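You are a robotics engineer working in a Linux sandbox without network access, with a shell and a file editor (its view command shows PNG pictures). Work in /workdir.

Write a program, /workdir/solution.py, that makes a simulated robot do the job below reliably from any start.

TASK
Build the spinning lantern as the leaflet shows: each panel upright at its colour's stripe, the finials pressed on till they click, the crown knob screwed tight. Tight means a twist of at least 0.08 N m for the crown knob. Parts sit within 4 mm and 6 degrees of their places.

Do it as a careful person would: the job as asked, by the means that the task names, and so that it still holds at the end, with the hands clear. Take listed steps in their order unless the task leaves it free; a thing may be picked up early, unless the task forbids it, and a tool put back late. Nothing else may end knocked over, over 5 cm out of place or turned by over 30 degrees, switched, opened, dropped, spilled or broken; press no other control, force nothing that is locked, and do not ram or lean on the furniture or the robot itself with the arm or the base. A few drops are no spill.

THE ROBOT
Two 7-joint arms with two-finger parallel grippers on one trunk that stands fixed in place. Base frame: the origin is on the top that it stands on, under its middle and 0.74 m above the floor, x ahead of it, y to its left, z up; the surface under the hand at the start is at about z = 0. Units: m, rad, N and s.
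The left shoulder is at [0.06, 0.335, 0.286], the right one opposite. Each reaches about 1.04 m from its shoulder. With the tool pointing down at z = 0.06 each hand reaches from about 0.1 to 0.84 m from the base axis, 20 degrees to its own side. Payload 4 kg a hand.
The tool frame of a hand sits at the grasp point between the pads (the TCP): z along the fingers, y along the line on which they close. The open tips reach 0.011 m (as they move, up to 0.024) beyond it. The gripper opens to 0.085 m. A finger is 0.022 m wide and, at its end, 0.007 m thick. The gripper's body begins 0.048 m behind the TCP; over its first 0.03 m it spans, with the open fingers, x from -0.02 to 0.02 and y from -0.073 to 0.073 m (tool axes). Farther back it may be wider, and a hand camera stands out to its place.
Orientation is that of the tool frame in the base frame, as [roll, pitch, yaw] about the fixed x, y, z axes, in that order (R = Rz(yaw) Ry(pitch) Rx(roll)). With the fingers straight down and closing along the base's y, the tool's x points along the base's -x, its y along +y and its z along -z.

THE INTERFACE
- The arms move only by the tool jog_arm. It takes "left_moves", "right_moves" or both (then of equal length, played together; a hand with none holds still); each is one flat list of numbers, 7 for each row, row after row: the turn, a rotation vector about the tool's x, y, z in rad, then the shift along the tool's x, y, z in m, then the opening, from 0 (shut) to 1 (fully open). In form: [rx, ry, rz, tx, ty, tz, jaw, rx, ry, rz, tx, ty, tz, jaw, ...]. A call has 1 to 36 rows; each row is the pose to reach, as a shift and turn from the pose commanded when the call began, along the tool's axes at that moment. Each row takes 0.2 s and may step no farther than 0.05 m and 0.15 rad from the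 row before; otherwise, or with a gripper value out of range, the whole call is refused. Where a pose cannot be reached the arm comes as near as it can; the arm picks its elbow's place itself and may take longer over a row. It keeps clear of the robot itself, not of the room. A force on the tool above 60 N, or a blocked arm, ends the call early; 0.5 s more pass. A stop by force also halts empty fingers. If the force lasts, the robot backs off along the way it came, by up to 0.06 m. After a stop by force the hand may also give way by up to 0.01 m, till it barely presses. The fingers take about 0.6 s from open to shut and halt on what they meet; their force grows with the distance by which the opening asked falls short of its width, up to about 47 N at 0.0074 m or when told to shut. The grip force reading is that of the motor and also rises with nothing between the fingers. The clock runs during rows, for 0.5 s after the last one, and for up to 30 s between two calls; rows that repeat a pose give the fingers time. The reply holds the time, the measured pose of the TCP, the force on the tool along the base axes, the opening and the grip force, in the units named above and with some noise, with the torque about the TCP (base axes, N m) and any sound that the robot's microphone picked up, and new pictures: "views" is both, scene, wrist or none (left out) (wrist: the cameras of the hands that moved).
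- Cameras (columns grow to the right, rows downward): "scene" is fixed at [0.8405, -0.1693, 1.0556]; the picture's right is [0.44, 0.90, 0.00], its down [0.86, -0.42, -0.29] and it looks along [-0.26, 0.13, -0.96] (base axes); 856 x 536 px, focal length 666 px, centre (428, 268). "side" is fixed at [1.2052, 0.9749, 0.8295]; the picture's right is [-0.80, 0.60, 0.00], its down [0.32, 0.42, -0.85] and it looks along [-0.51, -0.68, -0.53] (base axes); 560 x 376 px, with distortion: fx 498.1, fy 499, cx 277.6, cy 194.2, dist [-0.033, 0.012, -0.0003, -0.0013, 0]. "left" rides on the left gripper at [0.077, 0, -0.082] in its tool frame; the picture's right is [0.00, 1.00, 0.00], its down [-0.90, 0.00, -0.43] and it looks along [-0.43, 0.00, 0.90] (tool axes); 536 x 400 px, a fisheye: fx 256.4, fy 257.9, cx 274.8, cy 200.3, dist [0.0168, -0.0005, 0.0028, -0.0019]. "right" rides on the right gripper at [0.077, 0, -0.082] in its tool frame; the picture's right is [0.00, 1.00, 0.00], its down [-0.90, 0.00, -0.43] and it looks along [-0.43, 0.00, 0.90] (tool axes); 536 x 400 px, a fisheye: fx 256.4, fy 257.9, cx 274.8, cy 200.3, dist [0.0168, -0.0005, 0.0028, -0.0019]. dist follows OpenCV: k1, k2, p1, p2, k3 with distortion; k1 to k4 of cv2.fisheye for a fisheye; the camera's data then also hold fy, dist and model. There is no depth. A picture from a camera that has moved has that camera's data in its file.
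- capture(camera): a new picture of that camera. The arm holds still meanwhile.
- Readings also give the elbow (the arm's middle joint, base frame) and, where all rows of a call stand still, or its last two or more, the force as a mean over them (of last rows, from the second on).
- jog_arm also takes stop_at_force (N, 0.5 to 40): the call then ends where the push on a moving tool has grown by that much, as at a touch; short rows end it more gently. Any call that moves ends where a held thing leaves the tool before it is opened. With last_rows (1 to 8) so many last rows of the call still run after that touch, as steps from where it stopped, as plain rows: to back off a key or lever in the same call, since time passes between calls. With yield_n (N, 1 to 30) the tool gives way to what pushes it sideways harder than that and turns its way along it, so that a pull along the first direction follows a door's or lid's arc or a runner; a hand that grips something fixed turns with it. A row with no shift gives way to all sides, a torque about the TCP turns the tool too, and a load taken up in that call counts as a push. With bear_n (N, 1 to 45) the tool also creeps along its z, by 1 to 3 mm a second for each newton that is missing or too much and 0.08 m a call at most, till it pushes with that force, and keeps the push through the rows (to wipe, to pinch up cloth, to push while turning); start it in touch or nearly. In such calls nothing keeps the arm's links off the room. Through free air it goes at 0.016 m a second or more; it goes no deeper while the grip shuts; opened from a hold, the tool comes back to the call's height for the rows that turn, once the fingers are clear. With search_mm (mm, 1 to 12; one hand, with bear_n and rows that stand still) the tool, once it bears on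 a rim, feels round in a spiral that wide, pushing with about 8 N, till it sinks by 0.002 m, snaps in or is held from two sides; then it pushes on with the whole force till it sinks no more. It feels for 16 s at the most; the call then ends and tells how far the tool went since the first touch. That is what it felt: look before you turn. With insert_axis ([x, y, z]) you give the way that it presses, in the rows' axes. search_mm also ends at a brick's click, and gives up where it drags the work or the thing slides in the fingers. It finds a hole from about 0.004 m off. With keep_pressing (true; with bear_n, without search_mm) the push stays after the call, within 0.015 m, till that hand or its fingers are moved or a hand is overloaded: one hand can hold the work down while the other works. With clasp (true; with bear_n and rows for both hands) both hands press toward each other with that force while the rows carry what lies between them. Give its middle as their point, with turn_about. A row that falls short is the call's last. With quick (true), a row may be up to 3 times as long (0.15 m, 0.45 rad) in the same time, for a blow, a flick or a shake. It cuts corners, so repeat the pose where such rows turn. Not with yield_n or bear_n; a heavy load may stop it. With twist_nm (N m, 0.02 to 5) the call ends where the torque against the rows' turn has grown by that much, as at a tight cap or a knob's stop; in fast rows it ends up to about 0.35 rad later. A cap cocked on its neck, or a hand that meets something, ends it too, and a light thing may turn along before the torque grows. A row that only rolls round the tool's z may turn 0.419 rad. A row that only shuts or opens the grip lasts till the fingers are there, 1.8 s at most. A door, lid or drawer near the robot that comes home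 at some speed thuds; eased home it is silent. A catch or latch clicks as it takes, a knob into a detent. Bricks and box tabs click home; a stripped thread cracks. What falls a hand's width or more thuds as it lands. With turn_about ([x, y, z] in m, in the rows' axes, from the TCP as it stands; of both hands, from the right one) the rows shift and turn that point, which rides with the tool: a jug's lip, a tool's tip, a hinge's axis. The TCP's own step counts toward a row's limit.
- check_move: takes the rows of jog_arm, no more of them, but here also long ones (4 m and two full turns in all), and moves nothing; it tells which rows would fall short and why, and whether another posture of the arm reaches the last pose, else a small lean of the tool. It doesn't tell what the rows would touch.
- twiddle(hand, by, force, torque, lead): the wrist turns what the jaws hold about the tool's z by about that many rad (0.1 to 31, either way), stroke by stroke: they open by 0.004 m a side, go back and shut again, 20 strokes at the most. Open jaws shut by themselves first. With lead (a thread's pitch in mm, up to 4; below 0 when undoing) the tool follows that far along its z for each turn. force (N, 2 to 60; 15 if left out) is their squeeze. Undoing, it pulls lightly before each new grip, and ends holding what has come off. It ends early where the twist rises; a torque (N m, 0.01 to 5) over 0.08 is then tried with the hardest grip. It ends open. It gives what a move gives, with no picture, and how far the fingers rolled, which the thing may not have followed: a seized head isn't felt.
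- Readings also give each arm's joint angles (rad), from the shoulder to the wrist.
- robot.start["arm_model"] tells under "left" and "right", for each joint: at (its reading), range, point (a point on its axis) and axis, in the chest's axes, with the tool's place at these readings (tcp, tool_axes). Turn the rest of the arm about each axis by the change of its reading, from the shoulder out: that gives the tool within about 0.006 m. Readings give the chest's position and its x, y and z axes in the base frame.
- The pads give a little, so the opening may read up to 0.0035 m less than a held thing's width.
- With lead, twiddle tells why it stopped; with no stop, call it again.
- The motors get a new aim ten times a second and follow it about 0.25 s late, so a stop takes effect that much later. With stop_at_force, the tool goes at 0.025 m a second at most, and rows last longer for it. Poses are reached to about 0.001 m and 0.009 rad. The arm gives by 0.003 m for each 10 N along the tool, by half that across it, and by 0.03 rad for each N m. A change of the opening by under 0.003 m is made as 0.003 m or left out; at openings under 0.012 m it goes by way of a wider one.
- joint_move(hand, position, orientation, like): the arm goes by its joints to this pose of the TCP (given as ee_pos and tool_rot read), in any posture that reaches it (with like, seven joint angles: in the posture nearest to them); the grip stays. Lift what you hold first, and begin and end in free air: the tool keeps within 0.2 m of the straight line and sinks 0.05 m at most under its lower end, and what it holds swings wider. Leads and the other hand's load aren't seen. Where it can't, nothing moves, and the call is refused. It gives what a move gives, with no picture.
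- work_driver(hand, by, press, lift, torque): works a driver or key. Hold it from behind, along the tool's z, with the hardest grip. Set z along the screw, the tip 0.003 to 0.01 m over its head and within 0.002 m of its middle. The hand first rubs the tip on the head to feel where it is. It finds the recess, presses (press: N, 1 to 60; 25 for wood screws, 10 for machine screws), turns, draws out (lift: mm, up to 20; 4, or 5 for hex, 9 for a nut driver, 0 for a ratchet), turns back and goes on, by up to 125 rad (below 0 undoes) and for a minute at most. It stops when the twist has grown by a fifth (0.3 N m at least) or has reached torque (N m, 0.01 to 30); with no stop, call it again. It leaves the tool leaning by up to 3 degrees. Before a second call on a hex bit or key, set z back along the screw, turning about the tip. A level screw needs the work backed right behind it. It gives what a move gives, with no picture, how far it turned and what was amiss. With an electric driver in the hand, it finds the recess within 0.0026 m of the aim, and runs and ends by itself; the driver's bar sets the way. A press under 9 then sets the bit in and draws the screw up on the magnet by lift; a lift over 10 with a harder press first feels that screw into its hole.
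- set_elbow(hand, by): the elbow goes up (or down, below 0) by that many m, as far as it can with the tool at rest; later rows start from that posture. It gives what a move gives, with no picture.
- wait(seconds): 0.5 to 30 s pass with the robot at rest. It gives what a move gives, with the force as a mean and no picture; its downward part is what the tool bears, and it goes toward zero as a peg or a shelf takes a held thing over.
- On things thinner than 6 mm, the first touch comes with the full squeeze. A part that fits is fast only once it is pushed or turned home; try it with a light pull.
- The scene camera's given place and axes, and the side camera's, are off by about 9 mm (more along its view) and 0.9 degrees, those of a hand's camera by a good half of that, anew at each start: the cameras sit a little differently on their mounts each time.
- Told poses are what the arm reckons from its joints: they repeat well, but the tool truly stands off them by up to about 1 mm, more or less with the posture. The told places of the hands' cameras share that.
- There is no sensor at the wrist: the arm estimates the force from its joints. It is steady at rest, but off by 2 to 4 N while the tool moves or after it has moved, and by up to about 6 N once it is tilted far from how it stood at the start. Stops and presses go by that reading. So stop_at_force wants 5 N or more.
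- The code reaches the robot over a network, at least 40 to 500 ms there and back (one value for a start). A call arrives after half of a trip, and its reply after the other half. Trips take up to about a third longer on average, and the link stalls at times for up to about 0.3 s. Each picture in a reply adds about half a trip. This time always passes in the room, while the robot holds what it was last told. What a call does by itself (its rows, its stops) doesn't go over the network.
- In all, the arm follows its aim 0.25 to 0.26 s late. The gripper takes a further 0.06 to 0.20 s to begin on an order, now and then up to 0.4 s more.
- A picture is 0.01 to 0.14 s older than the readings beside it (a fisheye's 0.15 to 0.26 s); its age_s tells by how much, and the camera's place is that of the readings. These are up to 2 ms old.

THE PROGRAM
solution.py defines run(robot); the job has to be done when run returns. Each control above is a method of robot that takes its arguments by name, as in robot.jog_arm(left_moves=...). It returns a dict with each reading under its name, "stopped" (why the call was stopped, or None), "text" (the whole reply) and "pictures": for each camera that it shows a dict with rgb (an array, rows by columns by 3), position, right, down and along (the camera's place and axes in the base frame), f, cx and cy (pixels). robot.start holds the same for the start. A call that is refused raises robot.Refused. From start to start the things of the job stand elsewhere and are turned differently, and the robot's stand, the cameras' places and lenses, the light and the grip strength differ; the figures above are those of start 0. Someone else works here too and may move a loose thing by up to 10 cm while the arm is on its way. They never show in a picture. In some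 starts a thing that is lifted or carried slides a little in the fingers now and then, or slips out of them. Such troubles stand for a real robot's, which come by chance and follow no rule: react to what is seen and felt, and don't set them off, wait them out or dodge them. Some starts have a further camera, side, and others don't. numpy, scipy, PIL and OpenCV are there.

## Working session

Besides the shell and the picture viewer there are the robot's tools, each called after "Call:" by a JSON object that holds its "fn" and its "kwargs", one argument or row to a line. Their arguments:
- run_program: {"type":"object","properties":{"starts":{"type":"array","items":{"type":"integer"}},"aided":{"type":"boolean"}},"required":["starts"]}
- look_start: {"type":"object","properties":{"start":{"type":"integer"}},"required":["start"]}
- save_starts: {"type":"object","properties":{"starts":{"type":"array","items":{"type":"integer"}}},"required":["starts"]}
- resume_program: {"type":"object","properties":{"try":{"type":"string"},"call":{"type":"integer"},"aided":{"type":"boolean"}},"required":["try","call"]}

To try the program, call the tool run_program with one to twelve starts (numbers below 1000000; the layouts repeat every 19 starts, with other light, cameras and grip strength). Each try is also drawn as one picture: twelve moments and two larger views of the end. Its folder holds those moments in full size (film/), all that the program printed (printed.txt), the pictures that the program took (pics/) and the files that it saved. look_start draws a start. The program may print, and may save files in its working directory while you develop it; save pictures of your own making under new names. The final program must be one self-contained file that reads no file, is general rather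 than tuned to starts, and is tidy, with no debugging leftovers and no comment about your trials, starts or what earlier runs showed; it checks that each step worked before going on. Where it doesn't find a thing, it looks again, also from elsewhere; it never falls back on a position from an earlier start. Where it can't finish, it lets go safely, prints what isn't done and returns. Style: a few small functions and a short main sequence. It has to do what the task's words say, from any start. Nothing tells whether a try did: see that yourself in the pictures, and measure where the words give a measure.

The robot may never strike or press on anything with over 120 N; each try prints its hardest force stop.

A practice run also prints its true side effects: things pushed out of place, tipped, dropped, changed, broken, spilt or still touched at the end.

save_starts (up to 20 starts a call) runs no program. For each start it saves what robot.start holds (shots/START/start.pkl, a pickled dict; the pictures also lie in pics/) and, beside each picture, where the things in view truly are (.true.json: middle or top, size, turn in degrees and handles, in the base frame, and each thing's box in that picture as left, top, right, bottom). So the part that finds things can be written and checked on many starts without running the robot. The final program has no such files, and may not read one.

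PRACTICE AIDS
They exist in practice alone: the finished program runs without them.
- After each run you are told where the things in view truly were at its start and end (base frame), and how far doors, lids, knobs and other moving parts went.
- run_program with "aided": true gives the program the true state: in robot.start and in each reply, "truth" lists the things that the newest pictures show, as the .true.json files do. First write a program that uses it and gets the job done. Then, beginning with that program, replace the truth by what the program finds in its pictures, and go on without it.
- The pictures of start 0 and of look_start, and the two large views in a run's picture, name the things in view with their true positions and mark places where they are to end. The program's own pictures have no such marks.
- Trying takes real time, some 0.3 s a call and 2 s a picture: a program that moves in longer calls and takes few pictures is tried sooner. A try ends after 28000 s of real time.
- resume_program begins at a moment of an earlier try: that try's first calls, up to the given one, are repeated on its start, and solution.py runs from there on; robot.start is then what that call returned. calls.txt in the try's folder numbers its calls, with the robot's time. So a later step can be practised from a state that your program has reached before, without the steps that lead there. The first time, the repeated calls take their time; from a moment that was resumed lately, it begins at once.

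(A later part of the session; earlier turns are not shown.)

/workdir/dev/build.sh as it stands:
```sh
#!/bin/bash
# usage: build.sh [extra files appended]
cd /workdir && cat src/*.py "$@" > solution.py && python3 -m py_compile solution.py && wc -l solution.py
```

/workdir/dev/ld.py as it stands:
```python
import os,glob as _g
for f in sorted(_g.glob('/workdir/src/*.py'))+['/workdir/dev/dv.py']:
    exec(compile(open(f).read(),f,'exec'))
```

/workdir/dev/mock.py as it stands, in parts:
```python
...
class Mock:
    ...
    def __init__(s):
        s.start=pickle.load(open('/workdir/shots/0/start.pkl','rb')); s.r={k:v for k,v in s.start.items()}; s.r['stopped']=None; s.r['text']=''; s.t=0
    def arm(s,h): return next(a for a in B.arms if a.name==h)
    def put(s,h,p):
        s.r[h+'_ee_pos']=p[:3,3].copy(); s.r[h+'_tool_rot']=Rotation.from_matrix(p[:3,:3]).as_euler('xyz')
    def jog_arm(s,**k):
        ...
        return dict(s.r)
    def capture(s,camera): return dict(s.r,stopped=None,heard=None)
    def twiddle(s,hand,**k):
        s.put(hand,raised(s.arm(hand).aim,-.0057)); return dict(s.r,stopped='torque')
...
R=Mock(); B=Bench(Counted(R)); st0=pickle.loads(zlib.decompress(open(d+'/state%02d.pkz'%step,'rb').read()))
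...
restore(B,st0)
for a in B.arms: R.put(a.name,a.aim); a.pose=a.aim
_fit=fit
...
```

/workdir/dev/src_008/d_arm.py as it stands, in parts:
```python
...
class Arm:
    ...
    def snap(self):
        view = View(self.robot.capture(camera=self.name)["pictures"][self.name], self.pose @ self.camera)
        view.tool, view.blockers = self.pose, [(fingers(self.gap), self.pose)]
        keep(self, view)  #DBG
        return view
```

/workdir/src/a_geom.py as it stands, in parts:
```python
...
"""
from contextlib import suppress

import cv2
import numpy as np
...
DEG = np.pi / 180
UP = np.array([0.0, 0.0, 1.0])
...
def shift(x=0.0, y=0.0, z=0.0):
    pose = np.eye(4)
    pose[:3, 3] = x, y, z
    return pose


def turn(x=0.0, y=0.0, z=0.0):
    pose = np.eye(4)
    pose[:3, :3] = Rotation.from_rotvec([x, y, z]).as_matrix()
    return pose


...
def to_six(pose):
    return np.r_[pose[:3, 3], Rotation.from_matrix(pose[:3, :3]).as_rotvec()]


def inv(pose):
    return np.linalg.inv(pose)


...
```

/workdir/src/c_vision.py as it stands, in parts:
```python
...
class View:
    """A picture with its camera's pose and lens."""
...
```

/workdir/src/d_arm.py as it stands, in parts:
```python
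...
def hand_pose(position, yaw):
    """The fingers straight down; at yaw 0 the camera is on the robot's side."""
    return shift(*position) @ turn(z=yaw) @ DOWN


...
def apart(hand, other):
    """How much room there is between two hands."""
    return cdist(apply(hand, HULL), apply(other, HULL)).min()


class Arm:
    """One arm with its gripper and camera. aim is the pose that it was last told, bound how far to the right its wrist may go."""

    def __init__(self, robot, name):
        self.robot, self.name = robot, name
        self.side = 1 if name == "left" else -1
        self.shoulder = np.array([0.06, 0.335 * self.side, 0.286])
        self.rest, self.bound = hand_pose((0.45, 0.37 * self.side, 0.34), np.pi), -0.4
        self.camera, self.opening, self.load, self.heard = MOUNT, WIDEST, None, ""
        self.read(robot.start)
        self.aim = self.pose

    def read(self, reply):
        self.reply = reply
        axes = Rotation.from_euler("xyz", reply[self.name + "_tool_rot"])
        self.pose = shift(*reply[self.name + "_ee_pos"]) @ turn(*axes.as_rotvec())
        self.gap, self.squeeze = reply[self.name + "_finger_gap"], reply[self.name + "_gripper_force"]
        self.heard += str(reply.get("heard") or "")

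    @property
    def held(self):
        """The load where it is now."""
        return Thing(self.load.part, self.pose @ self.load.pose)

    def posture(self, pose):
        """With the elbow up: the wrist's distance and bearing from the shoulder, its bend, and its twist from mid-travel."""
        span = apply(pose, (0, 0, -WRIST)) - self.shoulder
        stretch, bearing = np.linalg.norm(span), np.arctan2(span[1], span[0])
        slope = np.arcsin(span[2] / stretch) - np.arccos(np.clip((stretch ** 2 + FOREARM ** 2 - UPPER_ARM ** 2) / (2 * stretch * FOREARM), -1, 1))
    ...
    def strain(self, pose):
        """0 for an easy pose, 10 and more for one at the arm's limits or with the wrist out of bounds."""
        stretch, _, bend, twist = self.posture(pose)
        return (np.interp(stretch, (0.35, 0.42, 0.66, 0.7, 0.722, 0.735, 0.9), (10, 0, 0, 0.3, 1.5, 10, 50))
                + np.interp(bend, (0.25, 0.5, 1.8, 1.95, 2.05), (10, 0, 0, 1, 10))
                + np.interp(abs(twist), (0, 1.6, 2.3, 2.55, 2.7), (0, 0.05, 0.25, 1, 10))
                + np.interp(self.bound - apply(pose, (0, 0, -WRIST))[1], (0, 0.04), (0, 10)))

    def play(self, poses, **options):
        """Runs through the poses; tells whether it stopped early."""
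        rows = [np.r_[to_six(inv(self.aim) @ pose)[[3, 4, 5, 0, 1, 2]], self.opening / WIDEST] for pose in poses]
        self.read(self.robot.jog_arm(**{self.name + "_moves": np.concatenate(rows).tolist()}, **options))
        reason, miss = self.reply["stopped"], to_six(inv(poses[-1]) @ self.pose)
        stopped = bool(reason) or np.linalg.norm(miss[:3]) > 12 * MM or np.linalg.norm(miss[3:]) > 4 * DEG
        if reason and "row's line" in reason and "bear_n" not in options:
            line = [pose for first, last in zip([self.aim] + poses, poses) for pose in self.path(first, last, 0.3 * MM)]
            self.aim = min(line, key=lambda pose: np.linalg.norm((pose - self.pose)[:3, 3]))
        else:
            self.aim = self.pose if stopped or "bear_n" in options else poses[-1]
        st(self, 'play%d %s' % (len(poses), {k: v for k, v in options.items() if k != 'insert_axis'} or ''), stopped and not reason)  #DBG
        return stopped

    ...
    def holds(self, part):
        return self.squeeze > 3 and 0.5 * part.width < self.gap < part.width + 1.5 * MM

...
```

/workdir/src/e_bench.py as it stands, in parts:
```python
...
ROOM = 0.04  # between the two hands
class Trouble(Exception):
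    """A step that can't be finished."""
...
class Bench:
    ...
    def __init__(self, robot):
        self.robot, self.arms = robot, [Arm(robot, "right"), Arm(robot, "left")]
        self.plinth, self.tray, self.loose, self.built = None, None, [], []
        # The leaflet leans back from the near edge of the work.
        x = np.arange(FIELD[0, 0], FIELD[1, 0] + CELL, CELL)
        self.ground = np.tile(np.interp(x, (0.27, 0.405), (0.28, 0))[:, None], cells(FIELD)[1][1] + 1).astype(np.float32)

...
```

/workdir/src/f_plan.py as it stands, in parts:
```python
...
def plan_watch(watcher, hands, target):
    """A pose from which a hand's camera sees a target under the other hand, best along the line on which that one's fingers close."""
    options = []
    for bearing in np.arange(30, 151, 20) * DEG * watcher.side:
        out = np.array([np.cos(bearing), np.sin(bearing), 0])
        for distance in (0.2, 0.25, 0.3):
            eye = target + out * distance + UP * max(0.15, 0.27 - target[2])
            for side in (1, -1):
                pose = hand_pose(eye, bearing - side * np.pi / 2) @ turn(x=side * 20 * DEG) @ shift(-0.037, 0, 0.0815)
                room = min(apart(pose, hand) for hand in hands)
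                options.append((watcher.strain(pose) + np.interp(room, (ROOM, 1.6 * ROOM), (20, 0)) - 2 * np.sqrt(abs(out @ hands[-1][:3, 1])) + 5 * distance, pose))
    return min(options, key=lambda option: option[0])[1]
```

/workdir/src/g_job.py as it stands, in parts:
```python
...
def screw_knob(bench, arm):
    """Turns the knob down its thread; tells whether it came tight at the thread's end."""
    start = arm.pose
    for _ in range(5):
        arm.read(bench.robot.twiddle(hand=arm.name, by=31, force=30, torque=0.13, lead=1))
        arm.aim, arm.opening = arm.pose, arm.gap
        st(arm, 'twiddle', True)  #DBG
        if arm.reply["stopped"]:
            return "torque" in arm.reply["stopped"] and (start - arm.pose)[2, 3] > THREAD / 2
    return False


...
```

```bash
cd /workdir; python3 - <<'E'
s=open('/workdir/src/f_plan.py').read()
a=s.index("    options = []\n    for bearing")
s=s[:a]+'''    options = []
    for bearing, distance, height, side in product(np.arange(30, 151, 15) * DEG * watcher.side, (0.2, 0.24, 0.28), (0.15, 0.22), (1, -1)):
        out, height = np.array([np.cos(bearing), np.sin(bearing), 0]), height + max(0, 0.12 - target[2])
        roll = turn(x=side * (np.arctan2(distance, height) - 33 * DEG))
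        pose = hand_pose(target + out * distance + UP * height, bearing - side * np.pi / 2) @ roll @ shift(-0.037, 0, 0.0815)
        crowding = np.interp(min(apart(pose, hand) for hand in hands), (ROOM, 1.5 * ROOM), (20, 0))
        options.append((watcher.strain(pose) + crowding + 5 * np.hypot(distance, height) - 3 * min(0.85, abs(out @ hands[-1][:3, 1])), pose))
    return min(options, key=lambda option: option[0])[1]
'''
open('/workdir/src/f_plan.py','w').write(s)
s=open('/workdir/src/a_geom.py').read()
s=s.replace('from contextlib import suppress\n','from contextlib import suppress\nfrom itertools import product\n')
open('/workdir/src/a_geom.py','w').write(s)
E
python3 dev/mock.py 8:23 9 4 ; python3 dev/mock.py 8:24 9 4 | grep watch; python3 dev/mock.py 8:30 2 11 | grep watch; dev/build.sh dev/dbg.py
```

```text
   watch left [385. 143. 288.] strain 0.05 room 76 along 0.79 wrist y 0.18
blue panel cpu 2.3 sim 34
   watch left [463. 153. 223.] strain 0.01 room 86 along 0.98 wrist y 0.28
green panel cpu 2.6 sim 32
   watch left [591. 200. 225.] strain 0.11 room 76 along 0.57 wrist y 0.31
yellow panel cpu 2.8 sim 31
   watch left [467. 263. 223.] strain 0.01 room 85 along 0.98 wrist y 0.39
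red panel cpu 3.1 sim 31
   watch left [501. 147. 223.] strain 0.00 room 72 along 0.75 wrist y 0.27
   watch left [394. 133. 286.] strain 0.04 room 63 along 0.95 wrist y 0.17
   watch left [583. 270. 223.] strain 0.01 room 71 along 0.90 wrist y 0.40
   watch left [510.  91. 220.] strain 0.03 room 65 along 0.96 wrist y 0.17
   watch right [ 425. -165.  189.] strain 0.02 room 61 along 0.99 wrist y -0.20
   watch left [426. 180. 277.] strain 0.02 room 74 along 0.97 wrist y 0.23
   watch left [426. 180. 277.] strain 0.02 room 73 along 0.97 wrist y 0.23
   watch right [ 428. -163.  189.] strain 0.07 room 62 along 0.85 wrist y -0.18
   watch right [ 639. -198.  191.] strain 0.17 room 70 along 0.66 wrist y -0.23
   watch right [ 518. -150.  191.] strain 0.00 room 88 along 0.95 wrist y -0.22
   watch right [279. -61. 259.] strain 0.07 room 67 along 0.91 wrist y -0.06
   watch left [482. 160. 223.] strain 0.01 room 88 along 1.00 wrist y 0.29
   watch left [575. 171. 223.] strain 0.02 room 67 along 0.70 wrist y 0.26
   watch left [464. 268. 223.] strain 0.01 room 89 along 1.00 wrist y 0.40
   watch left [392. 160. 288.] strain 0.06 room 67 along 0.65 wrist y 0.20
1339 solution.py
```

```bash
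cd /workdir; python3 - <<'E'
s=open('/workdir/src/f_plan.py').read()
s=s.replace("(ROOM, 1.5 * ROOM), (20, 0))\n","(ROOM, 1.5 * ROOM), (20, 0)) + np.interp(pose[0, 3], (0.33, 0.38), (5, 0))\n")
open('/workdir/src/f_plan.py','w').write(s)
E
dev/build.sh dev/dbg.py
```

```text
1339 solution.py
```

Call:
{"fn": "run_program", "kwargs": {
  "starts": [20,21,22,24,25,27,28,29,30,31,32,44]
}}

```text
start 20: the program ran to its end; ended at 18 s after 5 calls; force stops 0; side effects: none; picture: runs/010_start20/film.png
truly, at the start (base frame, m): lantern plinth middle [0.541, 0.108, 0.013], turned -58.0 degrees; battery tea light middle [0.444, -0.274, 0.016], turned 33.0 degrees; battery tea light middle [0.669, -0.111, 0.019], turned -17.0 degrees; lantern spindle middle [0.565, 0.27, 0.068], turned 90.0 degrees; picture drum middle [0.6, -0.087, 0.028], turned 91.0 degrees; vane wheel middle [0.466, -0.074, 0.018], turned 86.0 degrees; grooved post middle [0.669, 0.27, 0.082], turned 90.0 degrees; grooved post middle [0.617, 0.27, 0.082], turned 90.0 degrees; grooved post middle [0.513, 0.27, 0.082], turned 90.0 degrees; grooved post middle [0.461, 0.27, 0.082], turned 90.0 degrees; red lantern panel middle [0.666, -0.22, 0.061], turned 91.0 degrees; yellow lantern panel middle [0.608, -0.222, 0.061], turned 91.0 degrees; green lantern panel middle [0.55, -0.223, 0.061], turned 91.0 degrees; blue lantern panel middle [0.492, -0.224, 0.061], turned 91.0 degrees; roof frame middle [0.48, 0.479, 0.023], turned -144.0 degrees; corner finial middle [0.67, 0.33, 0.019], turned 90.0 degrees
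truly, at the end (base frame, m): lantern plinth middle [0.541, 0.108, 0.013], turned -58.0 degrees; battery tea light middle [0.444, -0.274, 0.016], turned 33.0 degrees; battery tea light middle [0.669, -0.111, 0.019], turned -17.0 degrees; lantern spindle middle [0.565, 0.27, 0.068], turned 90.0 degrees; picture drum middle [0.6, -0.087, 0.028], turned 91.0 degrees; vane wheel middle [0.466, -0.074, 0.018], turned 86.0 degrees; grooved post middle [0.669, 0.27, 0.082], turned 90.0 degrees; grooved post middle [0.617, 0.27, 0.082], turned 90.0 degrees; grooved post middle [0.513, 0.27, 0.082], turned 90.0 degrees; grooved post middle [0.461, 0.27, 0.082], turned 90.0 degrees; red lantern panel middle [0.666, -0.22, 0.061], turned 91.0 degrees; yellow lantern panel middle [0.608, -0.222, 0.061], turned 91.0 degrees; green lantern panel middle [0.55, -0.223, 0.061], turned 91.0 degrees; blue lantern panel middle [0.492, -0.224, 0.061], turned 91.0 degrees; roof frame middle [0.48, 0.479, 0.023], turned -144.0 degrees; corner finial middle [0.67, 0.33, 0.019], turned 90.0 degrees
ws.append(arm.snap())
                 ~~~~~~~~^^
  File "solution.py", line 601, in snap
    self.read(self.robot.capture(camera=self.name))
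    ~~~~~~~~~^^^^^^^^^^^^^^^^^^^^^^^^^^^^^^^^^^^^^^
  File "solution.py", line 517, in read
    axes = Rotation.from_euler("xyz", reply[self.name + "_tool_rot"])
                                      ~~~~~^^^^^^^^^^^^^^^^^^^^^^^^^
KeyError: 'right_tool_rot'

start 21: the program ran to its end; ended at 17 s after 5 calls; force stops 0; side effects: none; picture: runs/010_start21/film.png
truly, at the start (base frame, m): lantern plinth middle [0.605, 0.013, 0.013], turned 18.0 degrees; battery tea light middle [0.704, -0.327, 0.016], turned -134.0 degrees; battery tea light middle [0.683, -0.226, 0.019], turned 95.0 degrees; lantern spindle middle [0.547, 0.165, 0.068], turned 89.0 degrees; picture drum middle [0.587, -0.19, 0.028], turned 90.0 degrees; vane wheel middle [0.501, -0.176, 0.018], turned 71.0 degrees; grooved post middle [0.651, 0.163, 0.082], turned 89.0 degrees; grooved post middle [0.599, 0.164, 0.082], turned 89.0 degrees; grooved post middle [0.495, 0.166, 0.082], turned 89.0 degrees; grooved post middle [0.443, 0.167, 0.082], turned 89.0 degrees; red lantern panel middle [0.65, -0.325, 0.061], turned 90.0 degrees; yellow lantern panel middle [0.592, -0.325, 0.061], turned 90.0 degrees; green lantern panel middle [0.534, -0.325, 0.061], turned 90.0 degrees; blue lantern panel middle [0.476, -0.325, 0.061], turned 90.0 degrees; roof frame middle [0.468, 0.355, 0.023], turned -79.0 degrees; corner finial middle [0.653, 0.223, 0.019], turned 89.0 degrees
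truly, at the end (base frame, m): lantern plinth middle [0.605, 0.013, 0.013], turned 18.0 degrees; battery tea light middle [0.704, -0.327, 0.016], turned -134.0 degrees; battery tea light middle [0.683, -0.226, 0.019], turned 95.0 degrees; lantern spindle middle [0.547, 0.165, 0.068], turned 89.0 degrees; picture drum middle [0.587, -0.19, 0.028], turned 90.0 degrees; vane wheel middle [0.501, -0.176, 0.018], turned 71.0 degrees; grooved post middle [0.651, 0.163, 0.082], turned 89.0 degrees; grooved post middle [0.599, 0.164, 0.082], turned 89.0 degrees; grooved post middle [0.495, 0.166, 0.082], turned 89.0 degrees; grooved post middle [0.443, 0.167, 0.082], turned 89.0 degrees; red lantern panel middle [0.65, -0.325, 0.061], turned 90.0 degrees; yellow lantern panel middle [0.592, -0.325, 0.061], turned 90.0 degrees; green lantern panel middle [0.534, -0.325, 0.061], turned 90.0 degrees; blue lantern panel middle [0.476, -0.325, 0.061], turned 90.0 degrees; roof frame middle [0.468, 0.355, 0.023], turned -79.0 degrees; corner finial middle [0.653, 0.223, 0.019], turned 89.0 degrees
ws.append(arm.snap())
                 ~~~~~~~~^^
  File "solution.py", line 601, in snap
    self.read(self.robot.capture(camera=self.name))
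    ~~~~~~~~~^^^^^^^^^^^^^^^^^^^^^^^^^^^^^^^^^^^^^^
  File "solution.py", line 517, in read
    axes = Rotation.from_euler("xyz", reply[self.name + "_tool_rot"])
                                      ~~~~~^^^^^^^^^^^^^^^^^^^^^^^^^
KeyError: 'right_tool_rot'

start 22: the program ran to its end; ended at 17 s after 5 calls; force stops 0; side effects: none; picture: runs/010_start22/film.png
truly, at the start (base frame, m): lantern plinth middle [0.555, 0.004, 0.013], turned 25.0 degrees; battery tea light middle [0.678, -0.187, 0.019], turned -101.0 degrees; battery tea light middle [0.705, -0.293, 0.016], turned 168.0 degrees; lantern spindle middle [0.565, 0.17, 0.068], turned 90.0 degrees; picture drum middle [0.581, -0.187, 0.028], turned 94.0 degrees; vane wheel middle [0.476, -0.166, 0.018], turned -178.0 degrees; grooved post middle [0.669, 0.17, 0.082], turned 90.0 degrees; grooved post middle [0.617, 0.17, 0.082], turned 90.0 degrees; grooved post middle [0.513, 0.17, 0.082], turned 90.0 degrees; grooved post middle [0.461, 0.17, 0.082], turned 90.0 degrees; red lantern panel middle [0.653, -0.317, 0.061], turned 94.0 degrees; yellow lantern panel middle [0.595, -0.321, 0.061], turned 94.0 degrees; green lantern panel middle [0.537, -0.325, 0.061], turned 94.0 degrees; blue lantern panel middle [0.479, -0.328, 0.061], turned 94.0 degrees; roof frame middle [0.503, 0.294, 0.023], turned 63.0 degrees; corner finial middle [0.67, 0.23, 0.019], turned 90.0 degrees
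truly, at the end (base frame, m): lantern plinth middle [0.555, 0.004, 0.013], turned 25.0 degrees; battery tea light middle [0.678, -0.187, 0.019], turned -101.0 degrees; battery tea light middle [0.705, -0.293, 0.016], turned 168.0 degrees; lantern spindle middle [0.565, 0.17, 0.068], turned 90.0 degrees; picture drum middle [0.581, -0.187, 0.028], turned 94.0 degrees; vane wheel middle [0.476, -0.166, 0.018], turned -178.0 degrees; grooved post middle [0.669, 0.17, 0.082], turned 90.0 degrees; grooved post middle [0.617, 0.17, 0.082], turned 90.0 degrees; grooved post middle [0.513, 0.17, 0.082], turned 90.0 degrees; grooved post middle [0.461, 0.17, 0.082], turned 90.0 degrees; red lantern panel middle [0.653, -0.317, 0.061], turned 94.0 degrees; yellow lantern panel middle [0.595, -0.321, 0.061], turned 94.0 degrees; green lantern panel middle [0.537, -0.325, 0.061], turned 94.0 degrees; blue lantern panel middle [0.479, -0.328, 0.061], turned 94.0 degrees; roof frame middle [0.503, 0.294, 0.023], turned 63.0 degrees; corner finial middle [0.67, 0.23, 0.019], turned 90.0 degrees
ws.append(arm.snap())
                 ~~~~~~~~^^
  File "solution.py", line 601, in snap
    self.read(self.robot.capture(camera=self.name))
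    ~~~~~~~~~^^^^^^^^^^^^^^^^^^^^^^^^^^^^^^^^^^^^^^
  File "solution.py", line 517, in read
    axes = Rotation.from_euler("xyz", reply[self.name + "_tool_rot"])
                                      ~~~~~^^^^^^^^^^^^^^^^^^^^^^^^^
KeyError: 'right_tool_rot'

start 24: the program ran to its end; ended at 17 s after 5 calls; force stops 0; side effects: none; picture: runs/010_start24/film.png
truly, at the start (base frame, m): lantern plinth middle [0.606, 0.013, 0.013], turned 74.0 degrees; battery tea light middle [0.665, -0.22, 0.019], turned 90.0 degrees; battery tea light middle [0.665, -0.158, 0.019], turned 90.0 degrees; lantern spindle middle [0.556, 0.171, 0.068], turned 89.0 degrees; picture drum middle [0.581, -0.176, 0.028], turned -149.0 degrees; vane wheel middle [0.479, -0.149, 0.018], turned 95.0 degrees; grooved post middle [0.66, 0.169, 0.082], turned 89.0 degrees; grooved post middle [0.608, 0.17, 0.082], turned 89.0 degrees; grooved post middle [0.504, 0.172, 0.082], turned 89.0 degrees; grooved post middle [0.452, 0.173, 0.082], turned 89.0 degrees; red lantern panel middle [0.65, -0.325, 0.061], turned 90.0 degrees; yellow lantern panel middle [0.592, -0.325, 0.061], turned 90.0 degrees; green lantern panel middle [0.534, -0.325, 0.061], turned 90.0 degrees; blue lantern panel middle [0.476, -0.325, 0.061], turned 90.0 degrees; roof frame middle [0.504, 0.317, 0.023], turned 89.0 degrees; corner finial middle [0.635, 0.221, 0.016], turned 26.0 degrees
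truly, at the end (base frame, m): lantern plinth middle [0.606, 0.013, 0.013], turned 74.0 degrees; battery tea light middle [0.665, -0.22, 0.019], turned 90.0 degrees; battery tea light middle [0.665, -0.158, 0.019], turned 90.0 degrees; lantern spindle middle [0.556, 0.171, 0.068], turned 89.0 degrees; picture drum middle [0.581, -0.176, 0.028], turned -149.0 degrees; vane wheel middle [0.479, -0.149, 0.018], turned 95.0 degrees; grooved post middle [0.66, 0.169, 0.082], turned 89.0 degrees; grooved post middle [0.608, 0.17, 0.082], turned 89.0 degrees; grooved post middle [0.504, 0.172, 0.082], turned 89.0 degrees; grooved post middle [0.452, 0.173, 0.082], turned 89.0 degrees; red lantern panel middle [0.65, -0.325, 0.061], turned 90.0 degrees; yellow lantern panel middle [0.592, -0.325, 0.061], turned 90.0 degrees; green lantern panel middle [0.534, -0.325, 0.061], turned 90.0 degrees; blue lantern panel middle [0.476, -0.325, 0.061], turned 90.0 degrees; roof frame middle [0.504, 0.317, 0.023], turned 89.0 degrees; corner finial middle [0.635, 0.221, 0.016], turned 26.0 degrees
ws.append(arm.snap())
                 ~~~~~~~~^^
  File "solution.py", line 601, in snap
    self.read(self.robot.capture(camera=self.name))
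    ~~~~~~~~~^^^^^^^^^^^^^^^^^^^^^^^^^^^^^^^^^^^^^^
  File "solution.py", line 517, in read
    axes = Rotation.from_euler("xyz", reply[self.name + "_tool_rot"])
                                      ~~~~~^^^^^^^^^^^^^^^^^^^^^^^^^
KeyError: 'right_tool_rot'

start 25: the program ran to its end; ended at 17 s after 5 calls; force stops 0; side effects: none; picture: runs/010_start25/film.png
truly, at the start (base frame, m): lantern plinth middle [0.556, 0.081, 0.013], turned 177.0 degrees; battery tea light middle [0.704, -0.33, 0.016], turned 43.0 degrees; battery tea light middle [0.567, -0.186, 0.019], turned 36.0 degrees; lantern spindle middle [0.565, 0.22, 0.068], turned 90.0 degrees; picture drum middle [0.592, -0.118, 0.028], turned 161.0 degrees; vane wheel middle [0.463, -0.113, 0.018], turned -22.0 degrees; grooved post middle [0.669, 0.22, 0.082], turned 90.0 degrees; grooved post middle [0.617, 0.22, 0.082], turned 90.0 degrees; grooved post middle [0.513, 0.22, 0.082], turned 90.0 degrees; grooved post middle [0.461, 0.22, 0.082], turned 90.0 degrees; red lantern panel middle [0.65, -0.275, 0.061], turned 90.0 degrees; yellow lantern panel middle [0.592, -0.275, 0.061], turned 90.0 degrees; green lantern panel middle [0.534, -0.275, 0.061], turned 90.0 degrees; blue lantern panel middle [0.476, -0.275, 0.061], turned 90.0 degrees; roof frame middle [0.544, 0.434, 0.023], turned -85.0 degrees; corner finial middle [0.67, 0.28, 0.019], turned 90.0 degrees
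truly, at the end (base frame, m): lantern plinth middle [0.556, 0.081, 0.013], turned 177.0 degrees; battery tea light middle [0.704, -0.33, 0.016], turned 43.0 degrees; battery tea light middle [0.567, -0.186, 0.019], turned 36.0 degrees; lantern spindle middle [0.565, 0.22, 0.068], turned 90.0 degrees; picture drum middle [0.592, -0.118, 0.028], turned 161.0 degrees; vane wheel middle [0.463, -0.113, 0.018], turned -22.0 degrees; grooved post middle [0.669, 0.22, 0.082], turned 90.0 degrees; grooved post middle [0.617, 0.22, 0.082], turned 90.0 degrees; grooved post middle [0.513, 0.22, 0.082], turned 90.0 degrees; grooved post middle [0.461, 0.22, 0.082], turned 90.0 degrees; red lantern panel middle [0.65, -0.275, 0.061], turned 90.0 degrees; yellow lantern panel middle [0.592, -0.275, 0.061], turned 90.0 degrees; green lantern panel middle [0.534, -0.275, 0.061], turned 90.0 degrees; blue lantern panel middle [0.476, -0.275, 0.061], turned 90.0 degrees; roof frame middle [0.544, 0.434, 0.023], turned -85.0 degrees; corner finial middle [0.67, 0.28, 0.019], turned 90.0 degrees
ws.append(arm.snap())
                 ~~~~~~~~^^
  File "solution.py", line 601, in snap
    self.read(self.robot.capture(camera=self.name))
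    ~~~~~~~~~^^^^^^^^^^^^^^^^^^^^^^^^^^^^^^^^^^^^^^
  File "solution.py", line 517, in read
    axes = Rotation.from_euler("xyz", reply[self.name + "_tool_rot"])
                                      ~~~~~^^^^^^^^^^^^^^^^^^^^^^^^^
KeyError: 'right_tool_rot'

start 27: the program ran to its end; ended at 18 s after 5 calls; force stops 0; side effects: none; picture: runs/010_start27/film.png
truly, at the start (base frame, m): lantern plinth middle [0.513, 0.113, 0.013], turned -86.0 degrees; battery tea light middle [0.678, -0.061, 0.019], turned -95.0 degrees; battery tea light middle [0.69, -0.174, 0.019], turned -96.0 degrees; lantern spindle middle [0.565, 0.27, 0.068], turned 90.0 degrees; picture drum middle [0.644, 0.002, 0.02], turned 96.0 degrees; vane wheel middle [0.523, -0.085, 0.018], turned 88.0 degrees; grooved post middle [0.669, 0.27, 0.082], turned 90.0 degrees; grooved post middle [0.617, 0.27, 0.082], turned 90.0 degrees; grooved post middle [0.513, 0.27, 0.082], turned 90.0 degrees; grooved post middle [0.461, 0.27, 0.082], turned 90.0 degrees; red lantern panel middle [0.65, -0.225, 0.061], turned 90.0 degrees; yellow lantern panel middle [0.592, -0.225, 0.061], turned 90.0 degrees; green lantern panel middle [0.534, -0.225, 0.061], turned 90.0 degrees; blue lantern panel middle [0.476, -0.225, 0.061], turned 90.0 degrees; roof frame middle [0.488, 0.456, 0.023], turned 19.0 degrees; corner finial middle [0.652, 0.332, 0.016], turned 1.0 degrees
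truly, at the end (base frame, m): lantern plinth middle [0.513, 0.113, 0.013], turned -86.0 degrees; battery tea light middle [0.678, -0.061, 0.019], turned -95.0 degrees; battery tea light middle [0.69, -0.174, 0.019], turned -96.0 degrees; lantern spindle middle [0.565, 0.27, 0.068], turned 90.0 degrees; picture drum middle [0.644, 0.002, 0.02], turned 96.0 degrees; vane wheel middle [0.523, -0.085, 0.018], turned 88.0 degrees; grooved post middle [0.669, 0.27, 0.082], turned 90.0 degrees; grooved post middle [0.617, 0.27, 0.082], turned 90.0 degrees; grooved post middle [0.513, 0.27, 0.082], turned 90.0 degrees; grooved post middle [0.461, 0.27, 0.082], turned 90.0 degrees; red lantern panel middle [0.65, -0.225, 0.061], turned 90.0 degrees; yellow lantern panel middle [0.592, -0.225, 0.061], turned 90.0 degrees; green lantern panel middle [0.534, -0.225, 0.061], turned 90.0 degrees; blue lantern panel middle [0.476, -0.225, 0.061], turned 90.0 degrees; roof frame middle [0.488, 0.456, 0.023], turned 19.0 degrees; corner finial middle [0.652, 0.332, 0.016], turned 1.0 degrees
ws.append(arm.snap())
                 ~~~~~~~~^^
  File "solution.py", line 601, in snap
    self.read(self.robot.capture(camera=self.name))
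    ~~~~~~~~~^^^^^^^^^^^^^^^^^^^^^^^^^^^^^^^^^^^^^^
  File "solution.py", line 517, in read
    axes = Rotation.from_euler("xyz", reply[self.name + "_tool_rot"])
                                      ~~~~~^^^^^^^^^^^^^^^^^^^^^^^^^
KeyError: 'right_tool_rot'

start 28: the program ran to its end; ended at 17 s after 5 calls; force stops 0; side effects: none; picture: runs/010_start28/film.png
truly, at the start (base frame, m): lantern plinth middle [0.503, 0.075, 0.013], turned -84.0 degrees; battery tea light middle [0.683, -0.069, 0.019], turned -29.0 degrees; battery tea light middle [0.706, -0.256, 0.015], turned -27.0 degrees; lantern spindle middle [0.565, 0.27, 0.068], turned 90.0 degrees; picture drum middle [0.614, -0.062, 0.028], turned -177.0 degrees; vane wheel middle [0.487, -0.09, 0.018], turned 90.0 degrees; grooved post middle [0.669, 0.27, 0.082], turned 90.0 degrees; grooved post middle [0.617, 0.27, 0.082], turned 90.0 degrees; grooved post middle [0.513, 0.27, 0.082], turned 90.0 degrees; grooved post middle [0.461, 0.27, 0.082], turned 90.0 degrees; red lantern panel middle [0.65, -0.225, 0.061], turned 90.0 degrees; yellow lantern panel middle [0.592, -0.225, 0.061], turned 90.0 degrees; green lantern panel middle [0.534, -0.225, 0.061], turned 90.0 degrees; blue lantern panel middle [0.476, -0.225, 0.061], turned 90.0 degrees; roof frame middle [0.455, 0.416, 0.023], turned -100.0 degrees; corner finial middle [0.663, 0.318, 0.016], turned -44.0 degrees
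truly, at the end (base frame, m): lantern plinth middle [0.503, 0.075, 0.013], turned -84.0 degrees; battery tea light middle [0.683, -0.069, 0.019], turned -29.0 degrees; battery tea light middle [0.706, -0.256, 0.015], turned -27.0 degrees; lantern spindle middle [0.565, 0.27, 0.068], turned 90.0 degrees; picture drum middle [0.614, -0.062, 0.028], turned -177.0 degrees; vane wheel middle [0.487, -0.09, 0.018], turned 90.0 degrees; grooved post middle [0.669, 0.27, 0.082], turned 90.0 degrees; grooved post middle [0.617, 0.27, 0.082], turned 90.0 degrees; grooved post middle [0.513, 0.27, 0.082], turned 90.0 degrees; grooved post middle [0.461, 0.27, 0.082], turned 90.0 degrees; red lantern panel middle [0.65, -0.225, 0.061], turned 90.0 degrees; yellow lantern panel middle [0.592, -0.225, 0.061], turned 90.0 degrees; green lantern panel middle [0.534, -0.225, 0.061], turned 90.0 degrees; blue lantern panel middle [0.476, -0.225, 0.061], turned 90.0 degrees; roof frame middle [0.455, 0.416, 0.023], turned -100.0 degrees; corner finial middle [0.663, 0.318, 0.016], turned -44.0 degrees
ws.append(arm.snap())
                 ~~~~~~~~^^
  File "solution.py", line 601, in snap
    self.read(self.robot.capture(camera=self.name))
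    ~~~~~~~~~^^^^^^^^^^^^^^^^^^^^^^^^^^^^^^^^^^^^^^
  File "solution.py", line 517, in read
    axes = Rotation.from_euler("xyz", reply[self.name + "_tool_rot"])
                                      ~~~~~^^^^^^^^^^^^^^^^^^^^^^^^^
KeyError: 'right_tool_rot'

start 29: the program ran to its end; ended at 17 s after 5 calls; force stops 0; side effects: none; picture: runs/010_start29/film.png
truly, at the start (base frame, m): lantern plinth middle [0.552, 0.107, 0.013], turned -82.0 degrees; battery tea light middle [0.712, -0.179, 0.014], turned 100.0 degrees; battery tea light middle [0.665, -0.058, 0.019], turned 90.0 degrees; lantern spindle middle [0.556, 0.269, 0.068], turned 93.0 degrees; picture drum middle [0.587, -0.09, 0.028], turned 90.0 degrees; vane wheel middle [0.482, -0.052, 0.018], turned -124.0 degrees; grooved post middle [0.66, 0.275, 0.082], turned 93.0 degrees; grooved post middle [0.608, 0.272, 0.082], turned 93.0 degrees; grooved post middle [0.504, 0.267, 0.082], turned 93.0 degrees; grooved post middle [0.452, 0.264, 0.082], turned 93.0 degrees; red lantern panel middle [0.65, -0.225, 0.061], turned 90.0 degrees; yellow lantern panel middle [0.592, -0.225, 0.061], turned 90.0 degrees; green lantern panel middle [0.534, -0.225, 0.061], turned 90.0 degrees; blue lantern panel middle [0.476, -0.225, 0.061], turned 90.0 degrees; roof frame middle [0.459, 0.475, 0.023], turned 71.0 degrees; corner finial middle [0.658, 0.335, 0.019], turned 93.0 degrees
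truly, at the end (base frame, m): lantern plinth middle [0.552, 0.107, 0.013], turned -82.0 degrees; battery tea light middle [0.712, -0.179, 0.014], turned 100.0 degrees; battery tea light middle [0.665, -0.058, 0.019], turned 90.0 degrees; lantern spindle middle [0.556, 0.269, 0.068], turned 93.0 degrees; picture drum middle [0.587, -0.09, 0.028], turned 90.0 degrees; vane wheel middle [0.482, -0.052, 0.018], turned -124.0 degrees; grooved post middle [0.66, 0.275, 0.082], turned 93.0 degrees; grooved post middle [0.608, 0.272, 0.082], turned 93.0 degrees; grooved post middle [0.504, 0.267, 0.082], turned 93.0 degrees; grooved post middle [0.452, 0.264, 0.082], turned 93.0 degrees; red lantern panel middle [0.65, -0.225, 0.061], turned 90.0 degrees; yellow lantern panel middle [0.592, -0.225, 0.061], turned 90.0 degrees; green lantern panel middle [0.534, -0.225, 0.061], turned 90.0 degrees; blue lantern panel middle [0.476, -0.225, 0.061], turned 90.0 degrees; roof frame middle [0.459, 0.475, 0.023], turned 71.0 degrees; corner finial middle [0.658, 0.335, 0.019], turned 93.0 degrees
ws.append(arm.snap())
                 ~~~~~~~~^^
  File "solution.py", line 601, in snap
    self.read(self.robot.capture(camera=self.name))
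    ~~~~~~~~~^^^^^^^^^^^^^^^^^^^^^^^^^^^^^^^^^^^^^^
  File "solution.py", line 517, in read
    axes = Rotation.from_euler("xyz", reply[self.name + "_tool_rot"])
                                      ~~~~~^^^^^^^^^^^^^^^^^^^^^^^^^
KeyError: 'right_tool_rot'

start 30: the program ran to its end; ended at 17 s after 5 calls; force stops 0; side effects: none; picture: runs/010_start30/film.png
truly, at the start (base frame, m): lantern plinth middle [0.51, 0.009, 0.013], turned 100.0 degrees; battery tea light middle [0.705, -0.267, 0.016], turned 1.0 degrees; battery tea light middle [0.706, -0.137, 0.015], turned 19.0 degrees; lantern spindle middle [0.556, 0.171, 0.068], turned 88.0 degrees; picture drum middle [0.621, -0.138, 0.028], turned -76.0 degrees; vane wheel middle [0.492, -0.16, 0.018], turned -145.0 degrees; grooved post middle [0.66, 0.168, 0.082], turned 88.0 degrees; grooved post middle [0.608, 0.17, 0.082], turned 88.0 degrees; grooved post middle [0.504, 0.173, 0.082], turned 88.0 degrees; grooved post middle [0.452, 0.174, 0.082], turned 88.0 degrees; red lantern panel middle [0.65, -0.325, 0.061], turned 90.0 degrees; yellow lantern panel middle [0.592, -0.325, 0.061], turned 90.0 degrees; green lantern panel middle [0.534, -0.325, 0.061], turned 90.0 degrees; blue lantern panel middle [0.476, -0.325, 0.061], turned 90.0 degrees; roof frame middle [0.456, 0.361, 0.023], turned 15.0 degrees; corner finial middle [0.624, 0.24, 0.016], turned -129.0 degrees
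truly, at the end (base frame, m): lantern plinth middle [0.51, 0.009, 0.013], turned 100.0 degrees; battery tea light middle [0.705, -0.267, 0.016], turned 1.0 degrees; battery tea light middle [0.706, -0.137, 0.015], turned 19.0 degrees; lantern spindle middle [0.556, 0.171, 0.068], turned 88.0 degrees; picture drum middle [0.621, -0.138, 0.028], turned -76.0 degrees; vane wheel middle [0.492, -0.16, 0.018], turned -145.0 degrees; grooved post middle [0.66, 0.168, 0.082], turned 88.0 degrees; grooved post middle [0.608, 0.17, 0.082], turned 88.0 degrees; grooved post middle [0.504, 0.173, 0.082], turned 88.0 degrees; grooved post middle [0.452, 0.174, 0.082], turned 88.0 degrees; red lantern panel middle [0.65, -0.325, 0.061], turned 90.0 degrees; yellow lantern panel middle [0.592, -0.325, 0.061], turned 90.0 degrees; green lantern panel middle [0.534, -0.325, 0.061], turned 90.0 degrees; blue lantern panel middle [0.476, -0.325, 0.061], turned 90.0 degrees; roof frame middle [0.456, 0.361, 0.023], turned 15.0 degrees; corner finial middle [0.624, 0.24, 0.016], turned -129.0 degrees
ws.append(arm.snap())
                 ~~~~~~~~^^
  File "solution.py", line 601, in snap
    self.read(self.robot.capture(camera=self.name))
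    ~~~~~~~~~^^^^^^^^^^^^^^^^^^^^^^^^^^^^^^^^^^^^^^
  File "solution.py", line 517, in read
    axes = Rotation.from_euler("xyz", reply[self.name + "_tool_rot"])
                                      ~~~~~^^^^^^^^^^^^^^^^^^^^^^^^^
KeyError: 'right_tool_rot'

start 31: the program ran to its end; ended at 17 s after 5 calls; force stops 0; side effects: none; picture: runs/010_start31/film.png
truly, at the start (base frame, m): lantern plinth middle [0.555, 0.077, 0.013], turned 89.0 degrees; battery tea light middle [0.705, -0.122, 0.016], turned -44.0 degrees; battery tea light middle [0.712, -0.243, 0.014], turned 155.0 degrees; lantern spindle middle [0.565, 0.216, 0.068], turned 92.0 degrees; picture drum middle [0.627, -0.059, 0.025], turned -104.0 degrees; vane wheel middle [0.478, -0.103, 0.018], turned -52.0 degrees; grooved post middle [0.669, 0.22, 0.082], turned 92.0 degrees; grooved post middle [0.617, 0.218, 0.082], turned 92.0 degrees; grooved post middle [0.513, 0.214, 0.082], turned 92.0 degrees; grooved post middle [0.461, 0.212, 0.082], turned 92.0 degrees; red lantern panel middle [0.65, -0.275, 0.061], turned 90.0 degrees; yellow lantern panel middle [0.592, -0.275, 0.061], turned 90.0 degrees; green lantern panel middle [0.534, -0.275, 0.061], turned 90.0 degrees; blue lantern panel middle [0.476, -0.275, 0.061], turned 90.0 degrees; roof frame middle [0.461, 0.394, 0.023], turned -168.0 degrees; corner finial middle [0.643, 0.258, 0.016], turned 60.0 degrees
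truly, at the end (base frame, m): lantern plinth middle [0.555, 0.077, 0.013], turned 89.0 degrees; battery tea light middle [0.705, -0.122, 0.016], turned -44.0 degrees; battery tea light middle [0.712, -0.243, 0.014], turned 155.0 degrees; lantern spindle middle [0.565, 0.216, 0.068], turned 92.0 degrees; picture drum middle [0.627, -0.059, 0.025], turned -104.0 degrees; vane wheel middle [0.478, -0.103, 0.018], turned -52.0 degrees; grooved post middle [0.669, 0.22, 0.082], turned 92.0 degrees; grooved post middle [0.617, 0.218, 0.082], turned 92.0 degrees; grooved post middle [0.513, 0.214, 0.082], turned 92.0 degrees; grooved post middle [0.461, 0.212, 0.082], turned 92.0 degrees; red lantern panel middle [0.65, -0.275, 0.061], turned 90.0 degrees; yellow lantern panel middle [0.592, -0.275, 0.061], turned 90.0 degrees; green lantern panel middle [0.534, -0.275, 0.061], turned 90.0 degrees; blue lantern panel middle [0.476, -0.275, 0.061], turned 90.0 degrees; roof frame middle [0.461, 0.394, 0.023], turned -168.0 degrees; corner finial middle [0.643, 0.258, 0.016], turned 60.0 degrees
ws.append(arm.snap())
                 ~~~~~~~~^^
  File "solution.py", line 601, in snap
    self.read(self.robot.capture(camera=self.name))
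    ~~~~~~~~~^^^^^^^^^^^^^^^^^^^^^^^^^^^^^^^^^^^^^^
  File "solution.py", line 517, in read
    axes = Rotation.from_euler("xyz", reply[self.name + "_tool_rot"])
                                      ~~~~~^^^^^^^^^^^^^^^^^^^^^^^^^
KeyError: 'right_tool_rot'

start 32: the program ran to its end; ended at 17 s after 5 calls; force stops 0; side effects: none; picture: runs/010_start32/film.png
truly, at the start (base frame, m): lantern plinth middle [0.568, 0.111, 0.013], turned 165.0 degrees; battery tea light middle [0.704, -0.277, 0.016], turned -13.0 degrees; battery tea light middle [0.705, -0.21, 0.016], turned 71.0 degrees; lantern spindle middle [0.565, 0.27, 0.068], turned 90.0 degrees; picture drum middle [0.632, -0.064, 0.028], turned 90.0 degrees; vane wheel middle [0.487, -0.09, 0.018], turned 90.0 degrees; grooved post middle [0.669, 0.27, 0.082], turned 90.0 degrees; grooved post middle [0.617, 0.27, 0.082], turned 90.0 degrees; grooved post middle [0.513, 0.27, 0.082], turned 90.0 degrees; grooved post middle [0.461, 0.27, 0.082], turned 90.0 degrees; red lantern panel middle [0.65, -0.225, 0.061], turned 90.0 degrees; yellow lantern panel middle [0.592, -0.225, 0.061], turned 90.0 degrees; green lantern panel middle [0.534, -0.225, 0.061], turned 90.0 degrees; blue lantern panel middle [0.476, -0.225, 0.061], turned 90.0 degrees; roof frame middle [0.456, 0.472, 0.023], turned -159.0 degrees; corner finial middle [0.67, 0.33, 0.019], turned 90.0 degrees
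truly, at the end (base frame, m): lantern plinth middle [0.568, 0.111, 0.013], turned 165.0 degrees; battery tea light middle [0.704, -0.277, 0.016], turned -13.0 degrees; battery tea light middle [0.705, -0.21, 0.016], turned 71.0 degrees; lantern spindle middle [0.565, 0.27, 0.068], turned 90.0 degrees; picture drum middle [0.632, -0.064, 0.028], turned 90.0 degrees; vane wheel middle [0.487, -0.09, 0.018], turned 90.0 degrees; grooved post middle [0.669, 0.27, 0.082], turned 90.0 degrees; grooved post middle [0.617, 0.27, 0.082], turned 90.0 degrees; grooved post middle [0.513, 0.27, 0.082], turned 90.0 degrees; grooved post middle [0.461, 0.27, 0.082], turned 90.0 degrees; red lantern panel middle [0.65, -0.225, 0.061], turned 90.0 degrees; yellow lantern panel middle [0.592, -0.225, 0.061], turned 90.0 degrees; green lantern panel middle [0.534, -0.225, 0.061], turned 90.0 degrees; blue lantern panel middle [0.476, -0.225, 0.061], turned 90.0 degrees; roof frame middle [0.456, 0.472, 0.023], turned -159.0 degrees; corner finial middle [0.67, 0.33, 0.019], turned 90.0 degrees
ws.append(arm.snap())
                 ~~~~~~~~^^
  File "solution.py", line 601, in snap
    self.read(self.robot.capture(camera=self.name))
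    ~~~~~~~~~^^^^^^^^^^^^^^^^^^^^^^^^^^^^^^^^^^^^^^
  File "solution.py", line 517, in read
    axes = Rotation.from_euler("xyz", reply[self.name + "_tool_rot"])
                                      ~~~~~^^^^^^^^^^^^^^^^^^^^^^^^^
KeyError: 'right_tool_rot'

start 44: the program ran to its end; ended at 19 s after 5 calls; force stops 0; side effects: none; picture: runs/010_start44/film.png
truly, at the start (base frame, m): lantern plinth middle [0.556, 0.081, 0.013], turned 177.0 degrees; battery tea light middle [0.704, -0.33, 0.016], turned 43.0 degrees; battery tea light middle [0.567, -0.186, 0.019], turned 36.0 degrees; lantern spindle middle [0.565, 0.22, 0.068], turned 90.0 degrees; picture drum middle [0.592, -0.118, 0.028], turned 161.0 degrees; vane wheel middle [0.463, -0.113, 0.018], turned -22.0 degrees; grooved post middle [0.669, 0.22, 0.082], turned 90.0 degrees; grooved post middle [0.617, 0.22, 0.082], turned 90.0 degrees; grooved post middle [0.513, 0.22, 0.082], turned 90.0 degrees; grooved post middle [0.461, 0.22, 0.082], turned 90.0 degrees; red lantern panel middle [0.65, -0.275, 0.061], turned 90.0 degrees; yellow lantern panel middle [0.592, -0.275, 0.061], turned 90.0 degrees; green lantern panel middle [0.534, -0.275, 0.061], turned 90.0 degrees; blue lantern panel middle [0.476, -0.275, 0.061], turned 90.0 degrees; roof frame middle [0.544, 0.434, 0.023], turned -85.0 degrees; corner finial middle [0.67, 0.28, 0.019], turned 90.0 degrees
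truly, at the end (base frame, m): lantern plinth middle [0.556, 0.081, 0.013], turned 177.0 degrees; battery tea light middle [0.704, -0.33, 0.016], turned 43.0 degrees; battery tea light middle [0.567, -0.186, 0.019], turned 36.0 degrees; lantern spindle middle [0.565, 0.22, 0.068], turned 90.0 degrees; picture drum middle [0.592, -0.118, 0.028], turned 161.0 degrees; vane wheel middle [0.463, -0.113, 0.018], turned -22.0 degrees; grooved post middle [0.669, 0.22, 0.082], turned 90.0 degrees; grooved post middle [0.617, 0.22, 0.082], turned 90.0 degrees; grooved post middle [0.513, 0.22, 0.082], turned 90.0 degrees; grooved post middle [0.461, 0.22, 0.082], turned 90.0 degrees; red lantern panel middle [0.65, -0.275, 0.061], turned 90.0 degrees; yellow lantern panel middle [0.592, -0.275, 0.061], turned 90.0 degrees; green lantern panel middle [0.534, -0.275, 0.061], turned 90.0 degrees; blue lantern panel middle [0.476, -0.275, 0.061], turned 90.0 degrees; roof frame middle [0.544, 0.434, 0.023], turned -85.0 degrees; corner finial middle [0.67, 0.28, 0.019], turned 90.0 degrees
ws.append(arm.snap())
                 ~~~~~~~~^^
  File "solution.py", line 601, in snap
    self.read(self.robot.capture(camera=self.name))
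    ~~~~~~~~~^^^^^^^^^^^^^^^^^^^^^^^^^^^^^^^^^^^^^^
  File "solution.py", line 517, in read
    axes = Rotation.from_euler("xyz", reply[self.name + "_tool_rot"])
                                      ~~~~~^^^^^^^^^^^^^^^^^^^^^^^^^
KeyError: 'right_tool_rot'
```

```bash
cd /workdir; python3 - <<'E'
s=open('/workdir/src/d_arm.py').read()
s=s.replace('''    def __init__(self, robot, name):
        self.robot, self.name = robot, name
''','''    def __init__(self, robot, name, readings):
        self.robot, self.name, self.readings = robot, name, readings
''').replace('''        self.read(robot.start)
        self.aim = self.pose
''','''        self.aim = self.pose
''')
a=s.index("    def read(self, reply):"); b=s.index("    @property\n    def held")
s=s[:a]+'''    def read(self, reply):
        """Takes in a reply, whose readings both arms share; gives why the call stopped, if it did."""
        self.reply = reply  #DBG
        self.readings.update(reply)
        self.heard += str(reply.get("heard") or "")
        return reply["stopped"] or ""

    @property
    def pose(self):
        return shift(*self.readings[self.name + "_ee_pos"]) @ turn(*Rotation.from_euler("xyz", self.readings[self.name + "_tool_rot"]).as_rotvec())

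    @property
    def gap(self):
        return self.readings[self.name + "_finger_gap"]

'''+s[b:]
s=s.replace('''        self.read(self.robot.jog_arm(**{self.name + "_moves": np.concatenate(rows).tolist()}, **options))
        reason, miss = self.reply["stopped"], to_six(inv(poses[-1]) @ self.pose)
''','''        reason = self.read(self.robot.jog_arm(**{self.name + "_moves": np.concatenate(rows).tolist()}, **options))
        miss = to_six(inv(poses[-1]) @ self.pose)
''').replace('''if reason and "row's line" in reason and "bear_n" not in options:''','''if "row's line" in reason:''').replace('''if stopped or "bear_n" in options else''','''if stopped else''')
s=s.replace("return self.squeeze > 3 and",'return self.readings[self.name + "_gripper_force"] > 3 and')
s=s.replace('''        self.read(self.robot.capture(camera=self.name))
        view = View(self.reply["pictures"][self.name], self.pose @ self.camera)
''','''        view = View(self.robot.capture(camera=self.name)["pictures"][self.name], self.pose @ self.camera)
''')
open('/workdir/src/d_arm.py','w').write(s)
s=open('/workdir/src/e_bench.py').read()
s=s.replace('''        self.robot, self.arms = robot, [Arm(robot, "right"), Arm(robot, "left")]
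''','''        readings = dict(robot.start)
        self.robot, self.arms = robot, [Arm(robot, name, readings) for name in ("right", "left")]
''')
open('/workdir/src/e_bench.py','w').write(s)
s=open('/workdir/src/g_job.py').read()
s=s.replace('''        arm.read(bench.robot.twiddle(''','''        reason = arm.read(bench.robot.twiddle(''').replace('''        if arm.reply["stopped"]:
            return "torque" in arm.reply["stopped"] and''','''        if reason:
            return "torque" in reason and''')
open('/workdir/src/g_job.py','w').write(s)
s=open('/workdir/dev/mock.py').read()
s=s.replace("R.put(a.name,a.aim); a.pose=a.aim","R.put(a.name,a.aim); a.readings.update(R.r)").replace("return dict(s.r,stopped=None,heard=None)","return dict(pictures=s.r['pictures'],stopped=None,text='')")
open('/workdir/dev/mock.py','w').write(s)
E
python3 dev/mock.py 8:23 12 3; cat > /tmp/short.py <<'E'
_mount=mount
def mount(bench,seat):
    if bench.seats.index(seat)>=LAST: raise Trouble('short run')
    _mount(bench,seat)
LAST=6
E
dev/build.sh dev/dbg.py /tmp/short.py
```

```text
   watch left [467. 263. 223.] strain 0.01 room 85 along 0.98 wrist y 0.39
red panel cpu 3.2 sim 31
   watch right [ 465. -203.  238.] strain 0.01 room 90 along 0.93 wrist y -0.33
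roof frame cpu 3.9 sim 28
finial cpu 3.3 sim 33
1351 solution.py
```

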